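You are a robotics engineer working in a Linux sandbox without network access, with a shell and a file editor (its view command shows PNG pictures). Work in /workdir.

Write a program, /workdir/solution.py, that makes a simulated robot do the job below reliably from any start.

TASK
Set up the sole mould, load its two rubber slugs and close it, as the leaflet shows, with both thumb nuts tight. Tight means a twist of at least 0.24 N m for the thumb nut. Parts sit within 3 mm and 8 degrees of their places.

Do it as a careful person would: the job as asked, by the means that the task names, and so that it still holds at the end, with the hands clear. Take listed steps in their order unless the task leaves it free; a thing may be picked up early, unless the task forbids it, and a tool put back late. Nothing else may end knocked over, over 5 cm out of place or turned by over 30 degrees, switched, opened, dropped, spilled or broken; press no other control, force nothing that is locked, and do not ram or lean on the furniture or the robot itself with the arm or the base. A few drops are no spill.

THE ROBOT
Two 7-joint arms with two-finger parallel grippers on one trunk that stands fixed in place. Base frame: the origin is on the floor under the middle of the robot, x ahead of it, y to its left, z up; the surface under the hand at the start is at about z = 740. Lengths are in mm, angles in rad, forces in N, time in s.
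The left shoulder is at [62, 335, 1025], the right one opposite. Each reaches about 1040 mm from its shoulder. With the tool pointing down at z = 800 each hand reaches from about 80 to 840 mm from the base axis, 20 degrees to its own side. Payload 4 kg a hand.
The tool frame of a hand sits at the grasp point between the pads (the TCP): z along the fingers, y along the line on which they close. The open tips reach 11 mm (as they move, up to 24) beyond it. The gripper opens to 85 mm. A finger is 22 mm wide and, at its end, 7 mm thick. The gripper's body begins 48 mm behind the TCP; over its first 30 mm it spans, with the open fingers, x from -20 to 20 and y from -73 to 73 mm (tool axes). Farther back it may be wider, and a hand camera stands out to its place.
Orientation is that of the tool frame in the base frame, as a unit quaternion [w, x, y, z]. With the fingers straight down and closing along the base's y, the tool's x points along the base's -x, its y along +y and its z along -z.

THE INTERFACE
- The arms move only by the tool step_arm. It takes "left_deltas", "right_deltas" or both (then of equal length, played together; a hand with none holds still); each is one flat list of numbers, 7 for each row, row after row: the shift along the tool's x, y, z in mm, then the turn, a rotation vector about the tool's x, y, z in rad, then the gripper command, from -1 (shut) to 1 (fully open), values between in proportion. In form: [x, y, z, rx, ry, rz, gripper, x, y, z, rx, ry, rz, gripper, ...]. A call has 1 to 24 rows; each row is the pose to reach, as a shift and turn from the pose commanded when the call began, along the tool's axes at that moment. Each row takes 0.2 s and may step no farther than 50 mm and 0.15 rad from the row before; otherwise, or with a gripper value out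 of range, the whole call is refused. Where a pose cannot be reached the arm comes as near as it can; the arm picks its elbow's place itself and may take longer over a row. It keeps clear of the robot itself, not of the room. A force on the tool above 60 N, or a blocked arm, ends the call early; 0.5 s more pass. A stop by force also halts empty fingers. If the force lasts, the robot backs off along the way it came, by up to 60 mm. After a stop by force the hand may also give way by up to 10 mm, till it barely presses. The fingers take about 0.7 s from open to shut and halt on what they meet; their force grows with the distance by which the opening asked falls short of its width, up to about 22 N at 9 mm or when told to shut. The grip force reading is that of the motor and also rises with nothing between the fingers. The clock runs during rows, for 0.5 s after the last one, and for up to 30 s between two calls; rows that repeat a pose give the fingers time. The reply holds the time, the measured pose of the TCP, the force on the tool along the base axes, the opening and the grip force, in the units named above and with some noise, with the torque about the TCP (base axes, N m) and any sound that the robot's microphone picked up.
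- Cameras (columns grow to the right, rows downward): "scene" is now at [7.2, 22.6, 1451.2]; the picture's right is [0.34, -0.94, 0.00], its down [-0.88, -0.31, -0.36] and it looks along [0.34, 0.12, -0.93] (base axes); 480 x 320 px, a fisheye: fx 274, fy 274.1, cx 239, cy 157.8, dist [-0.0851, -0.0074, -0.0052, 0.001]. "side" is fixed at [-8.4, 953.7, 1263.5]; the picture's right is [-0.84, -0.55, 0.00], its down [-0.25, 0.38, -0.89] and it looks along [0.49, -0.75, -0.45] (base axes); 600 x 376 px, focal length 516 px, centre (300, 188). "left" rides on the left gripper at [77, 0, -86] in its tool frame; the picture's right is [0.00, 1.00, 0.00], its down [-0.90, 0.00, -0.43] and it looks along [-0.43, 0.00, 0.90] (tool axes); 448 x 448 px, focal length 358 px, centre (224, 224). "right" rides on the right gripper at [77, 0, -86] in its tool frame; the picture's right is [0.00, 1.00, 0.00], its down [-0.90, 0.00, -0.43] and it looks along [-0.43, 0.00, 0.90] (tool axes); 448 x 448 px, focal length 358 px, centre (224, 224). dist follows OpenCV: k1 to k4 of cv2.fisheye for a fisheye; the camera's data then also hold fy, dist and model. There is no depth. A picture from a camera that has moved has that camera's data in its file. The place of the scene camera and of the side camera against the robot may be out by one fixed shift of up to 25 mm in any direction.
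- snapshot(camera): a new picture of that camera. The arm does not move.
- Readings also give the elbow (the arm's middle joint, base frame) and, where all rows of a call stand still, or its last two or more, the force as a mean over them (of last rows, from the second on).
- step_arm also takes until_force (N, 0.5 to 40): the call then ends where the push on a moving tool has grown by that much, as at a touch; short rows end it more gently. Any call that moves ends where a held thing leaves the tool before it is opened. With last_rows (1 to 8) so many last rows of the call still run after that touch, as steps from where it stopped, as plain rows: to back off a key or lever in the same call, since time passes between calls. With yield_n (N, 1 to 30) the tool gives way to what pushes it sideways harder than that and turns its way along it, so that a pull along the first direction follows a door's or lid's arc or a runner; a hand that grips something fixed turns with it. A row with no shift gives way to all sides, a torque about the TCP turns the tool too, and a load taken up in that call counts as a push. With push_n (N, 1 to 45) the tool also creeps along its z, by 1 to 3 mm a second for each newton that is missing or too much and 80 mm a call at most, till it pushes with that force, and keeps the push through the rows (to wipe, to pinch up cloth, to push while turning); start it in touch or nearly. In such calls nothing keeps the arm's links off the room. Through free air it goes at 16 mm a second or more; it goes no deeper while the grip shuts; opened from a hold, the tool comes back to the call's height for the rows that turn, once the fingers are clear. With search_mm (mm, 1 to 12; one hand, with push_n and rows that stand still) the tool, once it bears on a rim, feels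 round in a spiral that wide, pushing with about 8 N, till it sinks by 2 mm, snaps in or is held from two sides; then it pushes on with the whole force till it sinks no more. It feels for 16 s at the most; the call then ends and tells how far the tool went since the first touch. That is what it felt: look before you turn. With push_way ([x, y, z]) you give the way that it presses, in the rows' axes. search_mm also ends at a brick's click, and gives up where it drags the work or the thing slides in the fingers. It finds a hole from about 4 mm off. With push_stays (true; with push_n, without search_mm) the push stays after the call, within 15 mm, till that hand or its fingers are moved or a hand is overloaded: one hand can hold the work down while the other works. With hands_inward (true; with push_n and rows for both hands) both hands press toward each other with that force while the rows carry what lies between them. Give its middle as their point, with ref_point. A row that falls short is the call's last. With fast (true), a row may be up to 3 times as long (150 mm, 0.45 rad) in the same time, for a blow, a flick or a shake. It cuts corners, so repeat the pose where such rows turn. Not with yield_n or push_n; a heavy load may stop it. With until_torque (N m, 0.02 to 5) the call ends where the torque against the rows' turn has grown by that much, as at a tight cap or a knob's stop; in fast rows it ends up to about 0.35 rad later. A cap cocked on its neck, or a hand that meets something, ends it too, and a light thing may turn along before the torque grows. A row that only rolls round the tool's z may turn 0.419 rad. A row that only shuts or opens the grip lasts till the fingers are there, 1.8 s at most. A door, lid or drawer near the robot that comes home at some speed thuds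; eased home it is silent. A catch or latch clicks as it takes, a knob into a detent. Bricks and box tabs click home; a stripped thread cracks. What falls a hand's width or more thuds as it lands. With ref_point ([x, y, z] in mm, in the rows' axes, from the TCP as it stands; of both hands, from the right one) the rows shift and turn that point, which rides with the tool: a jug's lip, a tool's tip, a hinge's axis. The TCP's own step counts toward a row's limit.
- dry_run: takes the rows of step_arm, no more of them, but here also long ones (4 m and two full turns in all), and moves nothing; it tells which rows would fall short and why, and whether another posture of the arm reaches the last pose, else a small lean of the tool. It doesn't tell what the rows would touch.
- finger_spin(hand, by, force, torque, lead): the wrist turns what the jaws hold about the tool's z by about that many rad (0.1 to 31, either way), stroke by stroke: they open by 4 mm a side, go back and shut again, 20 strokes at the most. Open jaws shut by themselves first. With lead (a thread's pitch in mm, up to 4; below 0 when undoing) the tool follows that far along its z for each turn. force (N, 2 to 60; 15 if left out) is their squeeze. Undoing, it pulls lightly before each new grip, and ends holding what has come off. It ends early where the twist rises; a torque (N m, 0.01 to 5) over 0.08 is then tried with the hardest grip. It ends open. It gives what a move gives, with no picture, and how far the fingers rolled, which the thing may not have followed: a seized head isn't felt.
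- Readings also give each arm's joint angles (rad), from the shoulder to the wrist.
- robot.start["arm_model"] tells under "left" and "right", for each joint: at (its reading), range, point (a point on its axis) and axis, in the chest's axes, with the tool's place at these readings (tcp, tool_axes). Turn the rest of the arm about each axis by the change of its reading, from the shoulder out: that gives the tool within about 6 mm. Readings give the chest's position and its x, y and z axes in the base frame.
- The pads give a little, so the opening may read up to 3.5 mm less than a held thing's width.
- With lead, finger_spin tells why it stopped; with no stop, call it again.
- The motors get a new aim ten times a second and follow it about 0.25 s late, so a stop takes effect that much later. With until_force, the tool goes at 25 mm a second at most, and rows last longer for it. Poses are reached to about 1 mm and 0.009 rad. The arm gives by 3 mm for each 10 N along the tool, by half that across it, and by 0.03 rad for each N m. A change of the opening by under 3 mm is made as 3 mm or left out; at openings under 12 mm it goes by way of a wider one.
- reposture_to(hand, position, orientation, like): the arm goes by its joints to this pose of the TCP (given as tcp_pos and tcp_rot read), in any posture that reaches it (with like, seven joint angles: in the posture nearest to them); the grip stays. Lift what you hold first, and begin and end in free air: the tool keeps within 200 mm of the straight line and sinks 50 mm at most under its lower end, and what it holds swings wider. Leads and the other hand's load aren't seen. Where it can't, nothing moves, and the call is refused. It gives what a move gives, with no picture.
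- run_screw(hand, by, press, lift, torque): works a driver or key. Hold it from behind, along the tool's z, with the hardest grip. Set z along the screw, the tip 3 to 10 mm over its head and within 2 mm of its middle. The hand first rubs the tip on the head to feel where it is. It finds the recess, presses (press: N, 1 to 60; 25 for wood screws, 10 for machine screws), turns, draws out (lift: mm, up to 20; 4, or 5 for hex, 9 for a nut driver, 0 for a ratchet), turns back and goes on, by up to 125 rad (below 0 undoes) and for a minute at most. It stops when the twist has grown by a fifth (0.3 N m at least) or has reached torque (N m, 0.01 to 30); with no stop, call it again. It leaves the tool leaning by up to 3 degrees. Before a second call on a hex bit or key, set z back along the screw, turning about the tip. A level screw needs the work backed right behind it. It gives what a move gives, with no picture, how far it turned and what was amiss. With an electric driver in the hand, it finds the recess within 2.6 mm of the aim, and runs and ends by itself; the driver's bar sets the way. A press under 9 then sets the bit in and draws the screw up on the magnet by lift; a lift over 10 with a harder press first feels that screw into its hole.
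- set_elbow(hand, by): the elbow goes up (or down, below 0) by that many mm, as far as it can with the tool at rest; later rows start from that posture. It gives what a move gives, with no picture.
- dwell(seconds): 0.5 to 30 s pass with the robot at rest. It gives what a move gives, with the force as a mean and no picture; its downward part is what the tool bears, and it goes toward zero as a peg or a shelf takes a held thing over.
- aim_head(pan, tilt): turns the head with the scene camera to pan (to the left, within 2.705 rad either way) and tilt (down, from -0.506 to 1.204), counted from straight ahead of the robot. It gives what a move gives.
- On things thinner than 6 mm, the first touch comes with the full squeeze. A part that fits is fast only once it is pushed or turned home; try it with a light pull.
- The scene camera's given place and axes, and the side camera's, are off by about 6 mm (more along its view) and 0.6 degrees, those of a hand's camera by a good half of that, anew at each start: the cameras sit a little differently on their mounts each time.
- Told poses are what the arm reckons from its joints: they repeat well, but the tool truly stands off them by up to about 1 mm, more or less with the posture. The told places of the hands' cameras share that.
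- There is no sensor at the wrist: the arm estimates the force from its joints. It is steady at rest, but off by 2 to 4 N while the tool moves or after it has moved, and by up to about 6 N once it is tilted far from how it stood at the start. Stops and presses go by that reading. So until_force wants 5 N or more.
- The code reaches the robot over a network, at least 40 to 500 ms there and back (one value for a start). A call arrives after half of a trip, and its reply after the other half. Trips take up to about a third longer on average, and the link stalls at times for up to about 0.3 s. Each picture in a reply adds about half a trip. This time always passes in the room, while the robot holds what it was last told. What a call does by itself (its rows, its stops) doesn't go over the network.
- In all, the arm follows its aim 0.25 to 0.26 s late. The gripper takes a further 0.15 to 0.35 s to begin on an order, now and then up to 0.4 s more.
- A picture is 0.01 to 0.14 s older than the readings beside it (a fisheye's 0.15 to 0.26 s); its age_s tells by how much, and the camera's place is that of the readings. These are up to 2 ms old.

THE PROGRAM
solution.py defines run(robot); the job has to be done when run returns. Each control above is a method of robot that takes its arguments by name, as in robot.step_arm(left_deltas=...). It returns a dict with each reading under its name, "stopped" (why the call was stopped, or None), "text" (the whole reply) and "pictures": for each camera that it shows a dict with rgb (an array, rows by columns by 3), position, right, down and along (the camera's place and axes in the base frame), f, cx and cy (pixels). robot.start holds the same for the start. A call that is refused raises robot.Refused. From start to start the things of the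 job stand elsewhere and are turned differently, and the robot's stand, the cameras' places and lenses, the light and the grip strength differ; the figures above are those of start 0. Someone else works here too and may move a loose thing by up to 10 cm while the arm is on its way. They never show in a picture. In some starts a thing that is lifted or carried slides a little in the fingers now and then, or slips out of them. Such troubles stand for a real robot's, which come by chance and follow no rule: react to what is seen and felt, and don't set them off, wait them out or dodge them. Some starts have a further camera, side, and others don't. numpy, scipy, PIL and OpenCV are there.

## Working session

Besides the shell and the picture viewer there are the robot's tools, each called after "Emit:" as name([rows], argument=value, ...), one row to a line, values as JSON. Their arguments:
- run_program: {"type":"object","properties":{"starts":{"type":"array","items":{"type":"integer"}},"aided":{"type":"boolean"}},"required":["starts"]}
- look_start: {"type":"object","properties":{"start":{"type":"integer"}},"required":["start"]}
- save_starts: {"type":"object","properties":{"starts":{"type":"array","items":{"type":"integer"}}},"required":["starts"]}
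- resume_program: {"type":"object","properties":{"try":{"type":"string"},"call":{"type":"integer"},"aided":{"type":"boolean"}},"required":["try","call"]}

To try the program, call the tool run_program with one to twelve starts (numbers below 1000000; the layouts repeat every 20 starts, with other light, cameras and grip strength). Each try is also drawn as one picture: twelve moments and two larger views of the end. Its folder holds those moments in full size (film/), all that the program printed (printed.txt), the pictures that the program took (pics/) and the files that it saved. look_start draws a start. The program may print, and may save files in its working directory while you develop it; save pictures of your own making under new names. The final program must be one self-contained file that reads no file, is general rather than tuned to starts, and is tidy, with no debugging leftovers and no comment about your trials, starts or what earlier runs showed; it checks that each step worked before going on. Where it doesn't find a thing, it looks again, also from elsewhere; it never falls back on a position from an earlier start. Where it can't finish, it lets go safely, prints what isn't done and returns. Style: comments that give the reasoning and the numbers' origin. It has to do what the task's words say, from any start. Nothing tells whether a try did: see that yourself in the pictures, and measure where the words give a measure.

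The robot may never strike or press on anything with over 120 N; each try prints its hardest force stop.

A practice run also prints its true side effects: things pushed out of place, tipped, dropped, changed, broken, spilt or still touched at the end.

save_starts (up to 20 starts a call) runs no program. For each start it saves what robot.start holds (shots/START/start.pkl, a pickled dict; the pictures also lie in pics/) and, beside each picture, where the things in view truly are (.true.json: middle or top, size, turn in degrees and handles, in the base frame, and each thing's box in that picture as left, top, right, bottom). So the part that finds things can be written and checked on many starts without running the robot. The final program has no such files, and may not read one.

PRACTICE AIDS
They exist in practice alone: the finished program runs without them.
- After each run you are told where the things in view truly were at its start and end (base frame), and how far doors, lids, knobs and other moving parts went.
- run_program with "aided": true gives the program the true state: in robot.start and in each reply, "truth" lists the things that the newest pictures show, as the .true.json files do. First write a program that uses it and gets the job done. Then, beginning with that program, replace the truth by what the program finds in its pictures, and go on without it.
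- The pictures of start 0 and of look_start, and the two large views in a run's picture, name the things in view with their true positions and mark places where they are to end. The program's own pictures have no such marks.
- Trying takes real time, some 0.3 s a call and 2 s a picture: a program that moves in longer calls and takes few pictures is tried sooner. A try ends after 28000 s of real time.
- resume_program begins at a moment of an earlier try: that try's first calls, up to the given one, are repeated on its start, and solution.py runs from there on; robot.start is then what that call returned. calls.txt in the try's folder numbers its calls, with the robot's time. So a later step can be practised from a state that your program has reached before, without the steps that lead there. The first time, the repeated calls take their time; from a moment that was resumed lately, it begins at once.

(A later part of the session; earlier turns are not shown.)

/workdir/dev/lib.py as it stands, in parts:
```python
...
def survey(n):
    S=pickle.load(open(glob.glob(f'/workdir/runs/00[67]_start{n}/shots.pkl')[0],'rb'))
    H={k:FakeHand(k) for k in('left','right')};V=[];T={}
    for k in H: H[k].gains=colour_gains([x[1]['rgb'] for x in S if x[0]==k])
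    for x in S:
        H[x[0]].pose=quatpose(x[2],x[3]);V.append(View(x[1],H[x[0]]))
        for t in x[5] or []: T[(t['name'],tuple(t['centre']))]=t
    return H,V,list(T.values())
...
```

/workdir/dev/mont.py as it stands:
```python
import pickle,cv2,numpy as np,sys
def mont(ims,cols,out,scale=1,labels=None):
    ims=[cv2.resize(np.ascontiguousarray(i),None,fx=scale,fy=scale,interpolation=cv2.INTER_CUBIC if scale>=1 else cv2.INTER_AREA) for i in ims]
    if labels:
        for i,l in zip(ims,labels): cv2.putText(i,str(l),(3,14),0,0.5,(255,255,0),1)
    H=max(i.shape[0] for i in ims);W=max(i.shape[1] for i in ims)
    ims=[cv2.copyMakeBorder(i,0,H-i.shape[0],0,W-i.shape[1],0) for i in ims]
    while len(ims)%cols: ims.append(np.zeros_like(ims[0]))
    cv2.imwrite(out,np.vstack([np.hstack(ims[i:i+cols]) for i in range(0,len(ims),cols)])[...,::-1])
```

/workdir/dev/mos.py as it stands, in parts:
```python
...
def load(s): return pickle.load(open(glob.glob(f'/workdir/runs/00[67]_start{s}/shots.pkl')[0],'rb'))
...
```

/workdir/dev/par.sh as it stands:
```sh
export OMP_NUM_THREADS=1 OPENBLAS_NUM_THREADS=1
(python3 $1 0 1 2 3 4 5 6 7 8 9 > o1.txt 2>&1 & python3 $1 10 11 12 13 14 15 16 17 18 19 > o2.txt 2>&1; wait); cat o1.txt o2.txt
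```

View /workdir/pics/a.png

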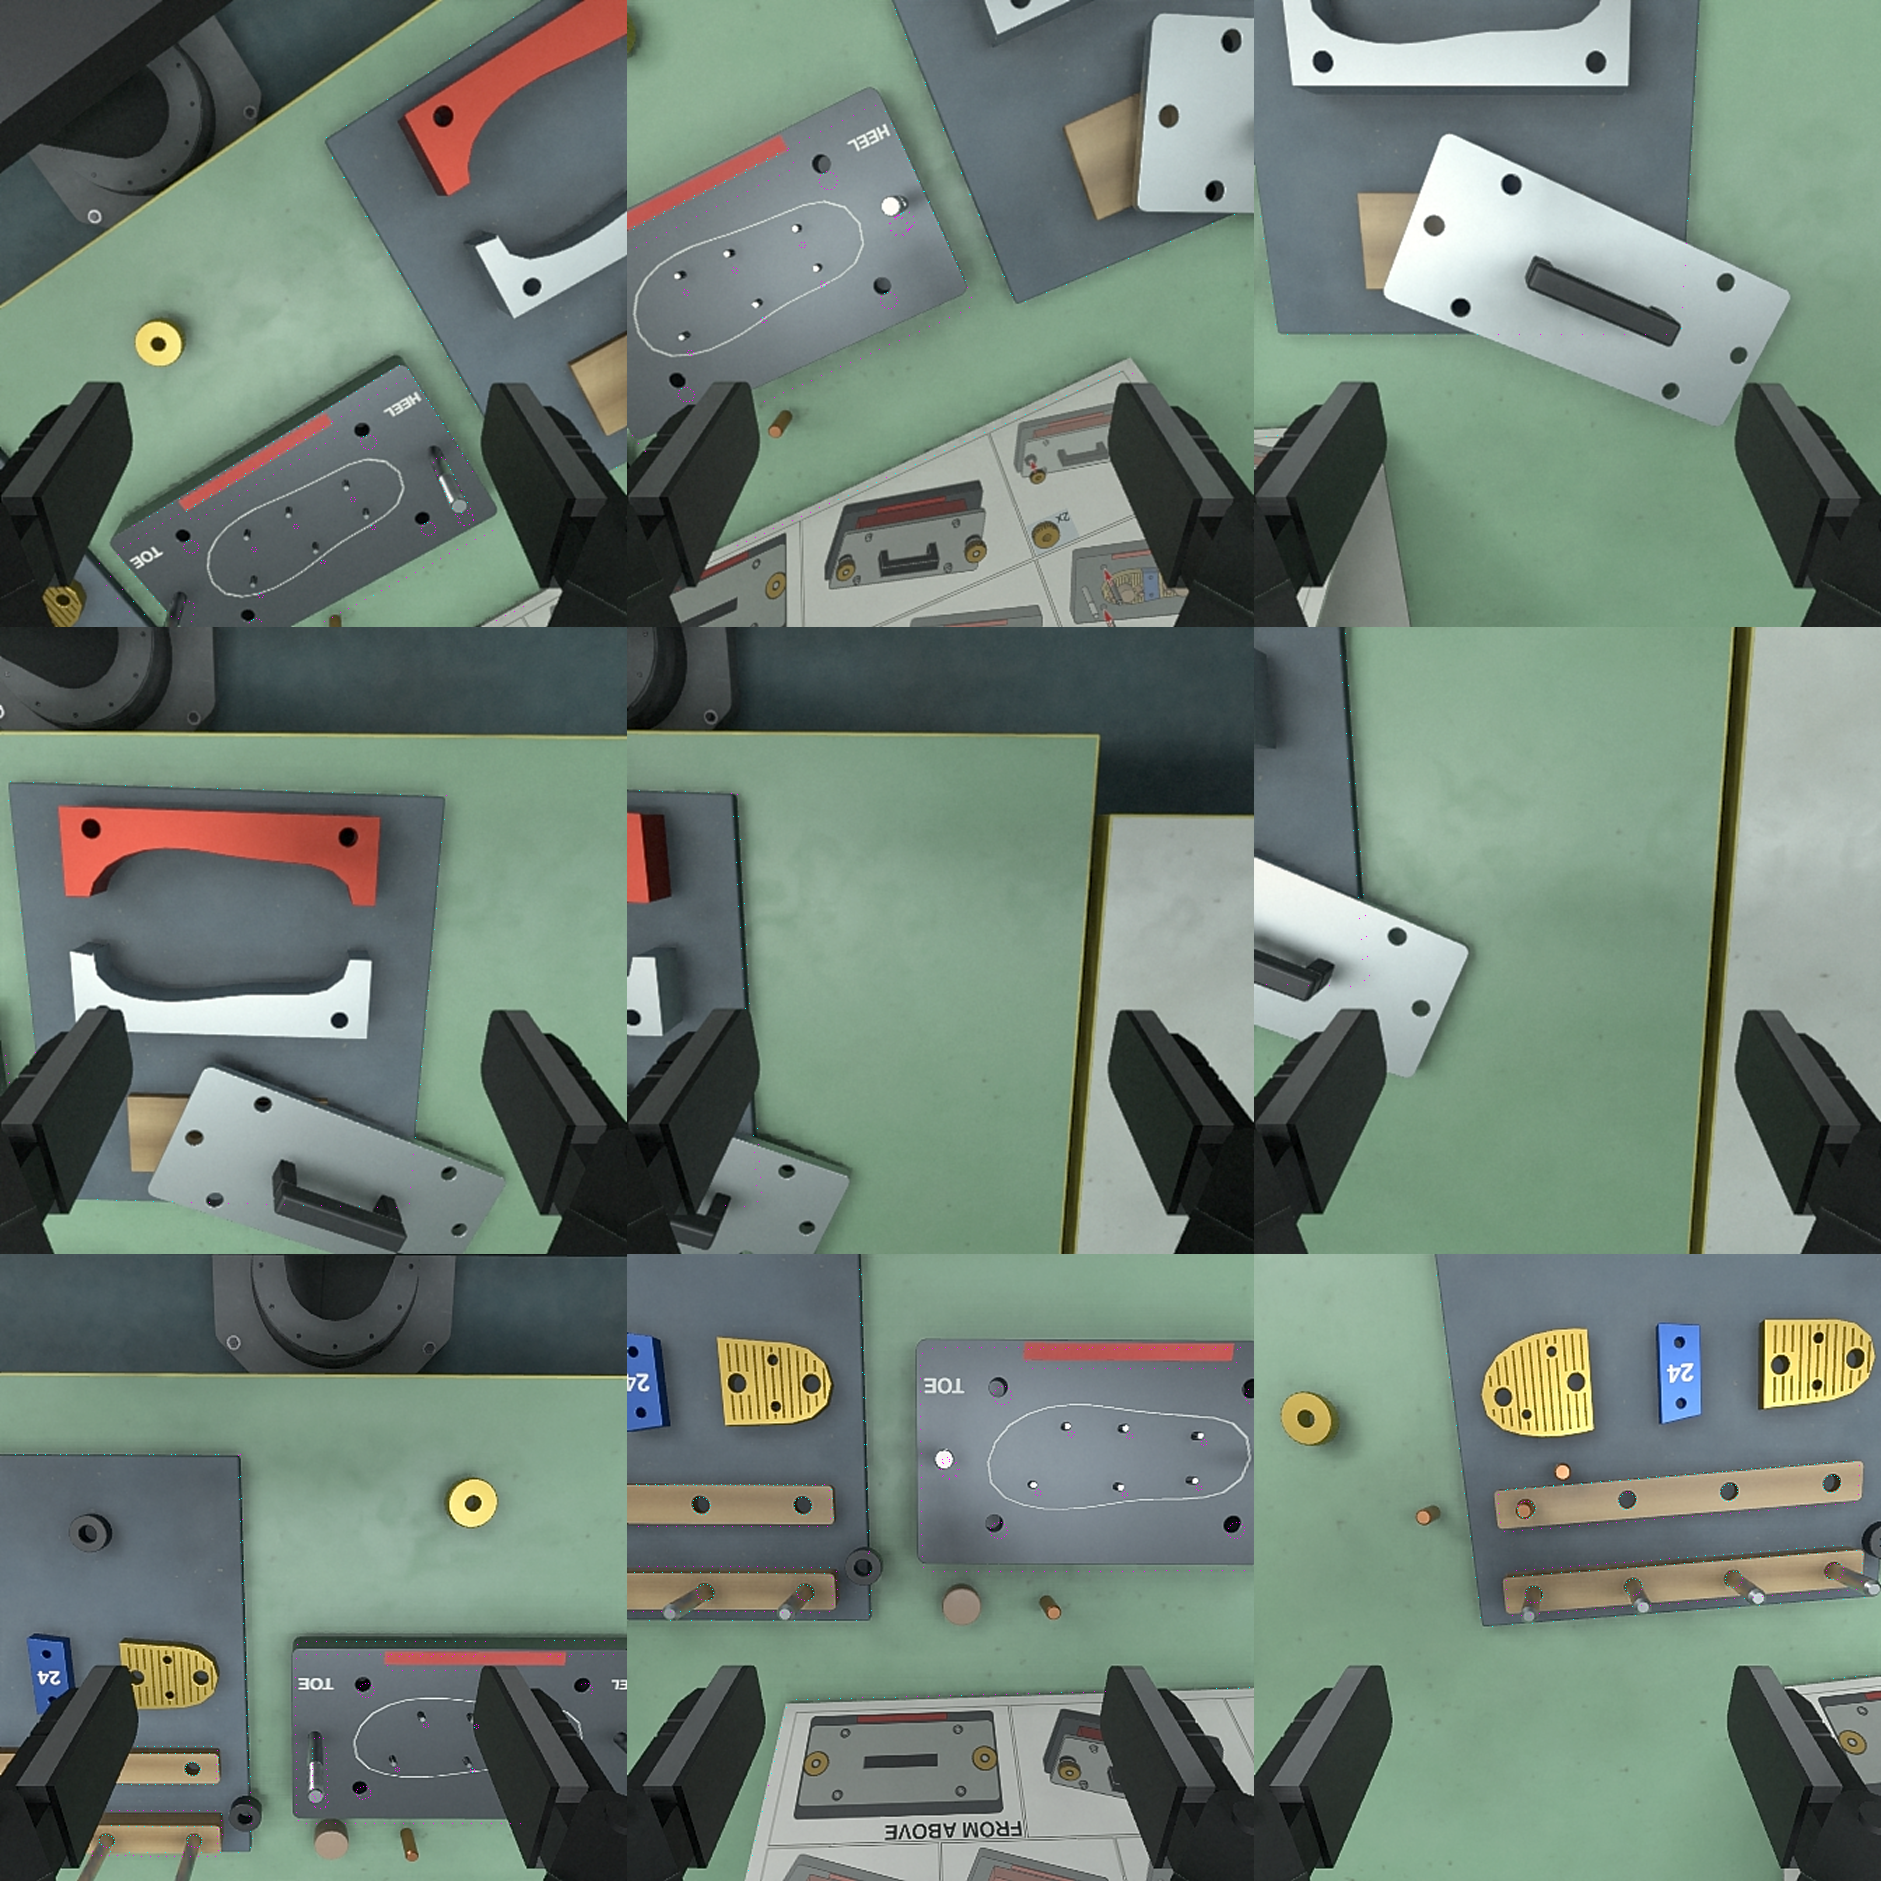

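```bash
cd /workdir && cat dev/e4.py; python3 - <<'E'
import pickle
for n in (0,1,2,3):
    s=pickle.load(open(f'shots/{n}/start.pkl','rb'))
    if n==0:
        print([k for k in s]); print([(j['range']) for j in s['arm_model']['left']['joints']] if 'joints' in s['arm_model']['left'] else s['arm_model']['left'])
import numpy as np
P=np.array([pickle.load(open(f'shots/{n}/start.pkl','rb'))['left_tcp_pos']+pickle.load(open(f'shots/{n}/start.pkl','rb'))['right_tcp_pos'] for n in range(20)]);print(P.min(0),P.max(0))
E
```

```text
def run(robot):
    L=Arm(robot,'left');R=Arm(robot,'right')
    shots=[]
    def v(A,x,y,pitch):
        sy=335 if A.side=='left' else -335
        az=np.degrees(np.arctan2(y-sy,x+77-62));yaw=min(0,az-45) if A.side=="left" and y>300 else min(0,az-10)
        Rr=Rz(yaw)@Ry(pitch)@DOWN
        A.go(np.array([x,y,1070])-Rr@np.array([77,0,-86]),Rr)
        o=robot.snapshot(camera=A.side);shots.append((A.side,o['pictures'][A.side],A.last[A.side+'_tcp_pos'],A.last[A.side+'_tcp_rot'],A.last[A.side+'_joint angles'],o.get('truth')))
    R.go([R.p[0],min(R.p[1],-250),1040])
    rows=[(300,12),(490,12),(600,-10)]
    for k,y in enumerate((200,410,620)):
        for x,pt in (rows if k%2==0 else rows[::-1])[:3]:
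            if y>500 and x>550: x,pt=560,-12
            v(L,x,y,pt)
    L.go([450,550,1040])
    for k,y in enumerate((-40,-290)):
        for x,pt in (rows if k%2==0 else rows[::-1]): v(R,x,y,pt)
    pickle.dump(shots,open('shots.pkl','wb'))
['stopped', 'text', 'time_s', 'left_tcp_pos', 'left_tcp_rot', 'left_contact_force', 'left_wrist_torque', 'left_gripper_width', 'left_gripper_force', 'left_joint angles', 'left_elbow', 'right_tcp_pos', 'right_tcp_rot', 'right_contact_force', 'right_wrist_torque', 'right_gripper_width', 'right_gripper_force', 'right_joint angles', 'right_elbow', 'chest position', 'chest axes', 'head pan, tilt', 'pictures', 'arm_model']
{'at': [0.42743, 0.7086, 1.14319, 1.31947, -0.63547, 1.49714, -2.48517], 'range': [[-3.05433, 3.05433], [-2.19911, 2.19911], [-3.05433, 3.05433], [0.03491, 2.53073], [-3.05433, 3.05433], [-2.04204, 2.04204], [-3.05433, 3.05433]], 'point': [[60.0, 330.0, -128.4], [62.2, 334.9, 0.0], [189.5, 284.0, 159.7], [317.0, 223.0, 315.7], [484.6, 345.6, 296.8], [568.4, 409.9, 289.1], [568.6, 409.9, 121.6]], 'axis': [[0.0, 0.0, -1.0], [0.4145, 0.9101, 0.0], [0.5922, -0.2697, 0.7593], [-0.4569, 0.6638, 0.5922], [0.7901, 0.6086, -0.0726], [-0.6102, 0.7922, 0.0003], [0.0006, 0.0009, -1.0]], 'slides': [False, False, False, False, False, False, False], 'tcp': [568.7, 410.1, -20.4], 'tool_axes': [[-1.0, 0.0001, -0.0006], [0.0001, 1.0, 0.0009], [0.0006, 0.0009, -1.0]]}
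[ 412.4  111.   987.5  373.1 -315.3  984.9] [ 581.9  506.  1086.8  520.9    0.  1079.1]
```

```bash
cd /workdir; ls; wc -l src/*.py dev/*.py
```

```text
dev
lay.py
pics
runs
shots
solution.py
src
start0
   97 src/a_geom.py
  230 src/b_shapes.py
  294 src/c_vision.py
  272 src/d_scene.py
   47 dev/arm1.py
   32 dev/base0.py
   45 dev/col.py
   20 dev/e1.py
   23 dev/e2.py
   22 dev/e3.py
   19 dev/e4.py
   32 dev/e5.py
   31 dev/e6.py
   27 dev/ed.py
    4 dev/g1.py
   25 dev/g2.py
    7 dev/g3.py
   50 dev/g4.py
   43 dev/geo.py
   31 dev/lib.py
    9 dev/mont.py
   17 dev/mos.py
    9 dev/t1.py
    6 dev/t2.py
   15 dev/t3.py
   13 dev/t4.py
    9 dev/t5.py
    5 dev/v1.py
   17 dev/v2.py
    4 dev/v3.py
   26 dev/v4.py
    7 dev/v5.py
   25 dev/v6.py
 1513 total
```

```bash
cd /workdir; cat src/a_geom.py src/b_shapes.py
```

```text
import itertools

import cv2
import numpy as np
from scipy import ndimage
from scipy.spatial import ConvexHull
from scipy.spatial.transform import Rotation

# ----------------------------------------------------------------------------
# Poses are 4 x 4 matrices. Lengths are in mm and angles in degrees.
# ----------------------------------------------------------------------------
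UP = np.array([0.0, 0.0, 1.0])


def pose(p=(0, 0, 0), R=None):
    T = np.eye(4)
    T[:3, 3] = p
    if R is not None:
        T[:3, :3] = R
    return T


def shift(x=0.0, y=0.0, z=0.0):
    return pose((x, y, z))


def spin(vector):
    """Rotation matrix (or matrices) of a rotation vector given in degrees."""
    return Rotation.from_rotvec(np.radians(vector)).as_matrix()


def turn(x=0.0, y=0.0, z=0.0):
    return pose(R=spin([x, y, z]))


def rotvec(R):
    return np.degrees(Rotation.from_matrix(R).as_rotvec())


def inv(T):
    return pose(-T[:3, :3].T @ T[:3, 3], T[:3, :3].T)


def apply(T, points):
    return np.asarray(points, float) @ T[:3, :3].T + T[:3, 3]


def norm(v):
    return np.linalg.norm(v, axis=-1)


def unit(v):
    return v / np.maximum(norm(v), 1e-9)[..., None]


def wrap(angle):
    return (angle + 180) % 360 - 180


def heading(v):
    return np.degrees(np.arctan2(v[1], v[0]))


def angle_between(a, b):
    return np.degrees(np.arctan2(norm(np.cross(a, b)), np.dot(a, b)))


def swing(a, b):
    """Rotation vector of the shortest turn that takes direction a to b."""
    return unit(np.cross(a, b)) * angle_between(a, b)


def lean(T):
    """Angle between a part's own z and the vertical."""
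    return angle_between(T[:3, 2], UP)


def gap(A, B):
    """Distance and angle between two poses."""
    return norm(A[:3, 3] - B[:3, 3]), norm(rotvec(A[:3, :3].T @ B[:3, :3]))


def blend(A, B, s):
    R = A[:3, :3] @ spin(rotvec(A[:3, :3].T @ B[:3, :3]) * s)
    return pose(A[:3, 3] + (B[:3, 3] - A[:3, 3]) * s, R)


def raised(T, dz):
    return shift(z=dz) @ T


# Fingers down, camera on the robot's side of the hand.
DOWN = turn(y=180)


class Trouble(Exception):
    """A step did not work out; the caller looks again and tries anew."""


# ----------------------------------------------------------------------------
# Models of the things. One model serves three ends: its edges are matched to
# the pictures, its skin is tested for colour, and its solids tell what it
# hides from a camera and what the hand must keep clear of.
# ----------------------------------------------------------------------------
class Solid:
    """The convex hull of some corners."""

    def __init__(self, corners):
        self.corners = np.asarray(corners, float)
        self.planes = np.unique(ConvexHull(self.corners).equations.round(5), axis=0)

    def span(self, points, ways, grow=0.0):
        """The s at which the rays points + s * ways enter and leave (enter > leave: a miss)."""
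        room = grow - points @ self.planes[:, :3].T - self.planes[:, 3]
        rate = ways @ self.planes[:, :3].T + 1e-9
        s = room / rate
        return np.where(rate < 0, s, -np.inf).max(-1), np.where(rate > 0, s, np.inf).min(-1)


def at_height(outline, z):
    return np.c_[outline, np.full(len(outline), z)]


def circle(radius, x=0.0, y=0.0, n=16):
    a = np.arange(n) * 2 * np.pi / n
    return np.c_[x + radius * np.cos(a), y + radius * np.sin(a)]


def oblong(length, width, corner=0.0, x=0.0, y=0.0):
    signs = np.array([(1, 1), (-1, 1), (-1, -1), (1, -1)])
    if not corner:
        return signs * (length / 2, width / 2) + (x, y)
    arc = circle(corner, n=12)
    return np.vstack([arc[np.arange(3 * i, 3 * i + 4) % 12] + sign * (length / 2 - corner, width / 2 - corner)
                      for i, sign in enumerate(signs)]) + (x, y)


def block(xs, ys, zs):
    return Solid(list(itertools.product(xs, ys, zs)))


def dots(outline, step):
    """Points and directions along a closed outline, about step apart."""
    legs = np.roll(outline, -1, axis=0) - outline
    ends = np.cumsum(norm(legs))
    n = int(ends[-1] / step)
    s = (np.arange(n) + 0.5) * ends[-1] / n
    leg = np.searchsorted(ends, s)
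    ways = unit(legs)[leg]
    return outline[leg] + legs[leg] - ways * (ends[leg] - s)[:, None], ways


class Shape:
    """Built up of slabs and turned pieces; outlines run anticlockwise.

    A row of edges holds a point, the edge's direction, the normals of its two
    faces, and a radius if it stands for the outline of a barrel, whose place
    depends on the view. A row of skin holds a point and its normal.
    """

    def __init__(self, name, colour, step, repeats=360):
        self.name, self.colour, self.step = name, colour, step
        self.repeats = repeats  # it looks the same after this turn about z; 0 if round
        self.edges, self.skin, self.solids = np.zeros((0, 13)), np.zeros((0, 6)), []

    def add_edges(self, points, ways, one, other, radius=0.0):
        columns = np.broadcast_arrays(points, ways, one, other)
        self.edges = np.vstack([self.edges, np.column_stack([*columns, np.full(len(points), radius)])])

    def add_skin(self, points, normals):
        self.skin = np.vstack([self.skin, np.hstack(np.broadcast_arrays(points, normals))])

    def mark(self, outline, z, face=1, step=None):
        """The rim of a hole, or a painted line, on a face that looks up (1) or down (-1)."""
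        points, ways = dots(outline, step or self.step)
        self.add_edges(at_height(points, z), at_height(ways, 0), face * UP, face * UP)
        return self

    def cover(self, outline, z, face=1, holes=()):
        step = min(0.8 * self.step, np.ptp(outline, axis=0).min() / 2)
        grid = itertools.product(*[np.arange(a + step / 2, b, step) for a, b in zip(outline.min(0), outline.max(0))])
        points = [p for p in grid if cv2.pointPolygonTest(outline.astype(np.float32), p, True) > 1.2
                  and all(np.hypot(p[0] - x, p[1] - y) > d / 2 + 1.2 for x, y, d in holes)]
        self.add_skin(at_height(points, z), face * UP)
        return self

    def slab(self, outline, z0, z1, holes=(), coloured=True, cuts=()):
        """An upright prism with through holes (x, y, diameter), convex between the x of its cuts."""
        outline = np.array(outline, float)
        points, ways = dots(outline, self.step)
        outward = at_height(ways[:, ::-1] * (1, -1), 0)
        for z, face in ((z0, -1), (z1, 1)):
            self.add_edges(at_height(points, z), at_height(ways, 0), face * UP, outward)
            for x, y, d in holes:
                self.mark(circle(d / 2, x, y, 32), z, face, d / 5)
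            if coloured:
                self.cover(outline, z, face, holes)
        if coloured:
            self.add_skin(at_height(points, (z0 + z1) / 2), outward)
        fine = np.vstack([outline, dots(outline, 1.0)[0]]) if cuts else outline
        for a, b in zip((-np.inf, *cuts), (*cuts, np.inf)):
            piece = fine[(fine[:, 0] > a - 1) & (fine[:, 0] < b + 1)].astype(np.float32)
            piece = cv2.approxPolyDP(cv2.convexHull(piece), 0.5, True)[:, 0]
            self.solids.append(Solid(np.vstack([at_height(piece, z0), at_height(piece, z1)])))
        return self

    def turned(self, profile, x=0.0, y=0.0, bore=0.0, coloured=True):
        """A round piece from its profile of (radius, z), foot first."""
        profile = np.array(profile, float)
        rays = at_height(circle(1, n=int(np.clip(2 * np.pi * profile[:, 0].max() / self.step, 8, 32))), 0)
        axis = np.array([x, y, 0.0])
        legs = unit(np.diff(profile, axis=0))
        normals = [-UP] + [rays * dz - UP * dr for dr, dz in legs] + [UP]
        for i, (r, z) in enumerate(profile):
            self.add_edges(axis + rays * r + UP * z, np.cross(UP, rays), normals[i], normals[i + 1])
        for (r, z0), (r1, z1) in zip(profile, profile[1:]):
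            if r == r1:
                line = axis + UP * np.linspace(z0, z1, int((z1 - z0) / self.step) + 3)[1:-1, None]
                self.add_edges(line, UP, UP, -UP, r)
                self.add_edges(line, -UP, UP, -UP, r)
                for point in line[::2] if coloured else ():
                    self.add_skin(point + rays * r, rays)
        for (r, z), face in ((profile[0], -1), (profile[-1], 1)):
            holes = [(x, y, bore)] if bore else []
            if bore:
                self.mark(circle(bore / 2, x, y, 32), z, face, bore / 6)
            if coloured:
                self.cover(circle(r, x, y), z, face, holes)
        self.solids.append(Solid(np.vstack([at_height(circle(r, x, y, 12), z) for r, z in profile])))
        return self

    def centred(self):
        """Move the origin to the middle; origin keeps where that lay in the drawing."""
        corners = np.vstack([solid.corners for solid in self.solids])
        self.origin = (corners.min(0) + corners.max(0)) / 2
        self.corners = corners - self.origin
        self.size = np.ptp(corners, axis=0)
        self.radius = norm(self.corners).max()
        self.edges[:, :3] -= self.origin
        self.skin[:, :3] -= self.origin
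        self.solids = [Solid(solid.corners - self.origin) for solid in self.solids]
        return self

    def depth(self, T):
        """How far below its middle the thing reaches in this pose."""
        return -(self.corners @ T[2, :3]).min()


# All sizes were measured in hand-camera pictures of the parts. They are drawn
# in the mould's axes: x towards TOE, y away from the red stripe, z up from
# the top of the base.
GUIDE_HOLES = [(-74, 40), (74, 40), (-74, -40), (74, -40)]
CORE_HOLES = [(-22, 0), (21, 0), (-66, 0), (65, 5)]
DOWELS = [(-44, -13), (-44, 13), (0, -17), (0, 17), (34, -18), (52, 16)]
STUDS = [(-106, 0), (106, 0)]
RACK_HOLES = [(x, 0) for x in (-96, -32, 32, 96)]


def bores(places, diameter):
    return [(x, y, diameter) for x, y in places]


def base_shape():
    shape = Shape("base", "stripe", 7).slab(oblong(244, 132, 6), -24, 0, bores(GUIDE_HOLES, 10.4), False)
    stripe = oblong(121, 10, y=-60)
    shape.mark(stripe, 0).cover(stripe, 0)
    for x, y in DOWELS:
        shape.mark(circle(1.75, x, y), 7, step=1.8).solids.append(block((x - 2, x + 2), (y - 2, y + 2), (0, 7)))
    for x, y in STUDS:
        shape.turned([(4.7, 0), (4.7, 59), (4, 60)], x, y, coloured=False)
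    return shape.centred()


def lid_shape():
    shape = Shape("lid", "silver", 7, 180).slab(oblong(240, 104, 6), 0, 8, bores(GUIDE_HOLES + STUDS, 11.8))
    shape.slab(oblong(90, 16), 31, 44, coloured=False)
    shape.solids += [block((x - 6, x + 6), (-8, 8), (8, 31)) for x in (-39, 39)]
    return shape.centred()


def leaflet_shape():
    """A 420 x 300 card that leans back at 60 degrees on a flat foot.

    Its printed frame runs close beside its rim, so its skin is the strip of
    table that must show just in front of it.
    """
    shape = Shape("leaflet", "table", 8)
    slope = np.array([0, 0.5, 0.866])
    face = np.cross((1, 0, 0), slope)
    shape.add_edges(np.outer(np.arange(-204, 210, 8), (1, 0, 0)) + 2 * UP, (1, 0, 0), face, face)
    for x in (-210, 210):
        shape.add_edges(np.outer(np.arange(6, 200, 8), slope) + (x, 0, 2), slope, face, face)
    shape.cover(oblong(420, 6, y=-5), 0)
    shape.solids = [Solid([(x, y, z) for x in (-210, 210) for y, z in ((0, 0), (0, 2), (150, 262), (188, 0))])]
    return shape.centred()


BASE = base_shape()
LEAFLET = leaflet_shape()
MAT = Shape("mat", "mat", 14, 180).slab(oblong(270, 300), 0, 9).centred()
CORE_RACK = Shape("core pin rack", "wood", 6, 180).slab(oblong(226, 26, 3), 0, 8, bores(RACK_HOLES, 11)).centred()
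GUIDE_RACK = Shape("guide pin rack", "wood", 6, 180).slab(oblong(226, 26, 3), 0, 16, bores(RACK_HOLES, 11)).centred()

INSERT = Shape("size insert", "blue", 3).slab(
    [(11.8, 27.6), (-11.8, 24), (-11.8, -25.2), (11.8, -28.2)], 0, 10, bores(DOWELS[2:4], 6)).centred()
HEEL = Shape("heel plate", "brass", 4).slab(
    [(-12.5, 24.3), (-53.2, 22.4), (-65.2, 19), (-74.3, 11.5), (-77.5, 0), (-74.3, -11.5), (-65.3, -19.1),
     (-53.2, -22.5), (-32, -23.5), (-12.5, -25.2)],
    0, 10, bores(DOWELS[:2], 6) + bores(CORE_HOLES[0::2], 11)).centred()
TOE = Shape("toe plate", "brass", 4).slab(
    [(12.4, 28.2), (12.4, -28.8), (19.5, -29.5), (32.2, -29.6), (44, -28), (55.9, -24.1), (65.9, -18.2),
     (73.8, -8.8), (77.8, 2.9), (75.6, 14.1), (67, 23.2), (55, 27.2), (43, 29.4), (32, 29.8), (22, 29.2)],
    0, 10, bores(DOWELS[4:], 6) + bores(CORE_HOLES[1::2], 11)).centred()
SILVER = Shape("silver half", "silver", 6).slab(
    [(92, 52), (-92, 52), (-92, 0.6), (-78.5, 0.6), (-75, 12.2), (-65.8, 20.4), (-53.4, 24.1), (-36.1, 25),
     (-16.4, 25.2), (13.6, 29.6), (32.6, 31.2), (43.6, 30.9), (55.2, 28.8), (67.8, 24.2), (76.5, 14.9),
     (78.5, 2.4), (92, 0.5)], 0, 26, bores(GUIDE_HOLES[:2], 11), cuts=(-74, -54, 0, 55, 75)).centred()
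RED = Shape("red half", "red", 6).slab(
    [(-92, -52), (92, -52), (92, -0.4), (78, -0.4), (74.4, -9.1), (66, -18.9), (56.2, -24.8), (43.6, -28.8),
     (31.1, -30.4), (15, -30), (-11.9, -26.9), (-32.8, -25.9), (-54.4, -23.6), (-66, -20.1), (-75, -12.3),
     (-78.5, -0.4), (-92, -0.4)], 0, 26, bores(GUIDE_HOLES[2:], 11), cuts=(-74, -54, 0, 50, 72)).centred()
LID = lid_shape()
CORE_PIN = Shape("core pin", "copper", 2, 0).turned([(4, 0), (5, 1), (5, 24), (4, 25)]).centred()
GUIDE_PIN = Shape("guide pin", "steel", 2.5, 0).turned([(4, 0), (5, 1), (5, 55), (3.3, 58)]).centred()
SLUG = Shape("slug", "rubber", 3, 0).turned([(13.5, 0), (13.5, 14)]).centred()
COLLAR = Shape("collar", "black", 3, 0).turned([(12, 0), (12, 10)], bore=12).centred()
NUT = Shape("thumb nut", "brass", 3, 0).turned([(10, 0), (15, 6), (15, 16)], bore=10).centred()
```

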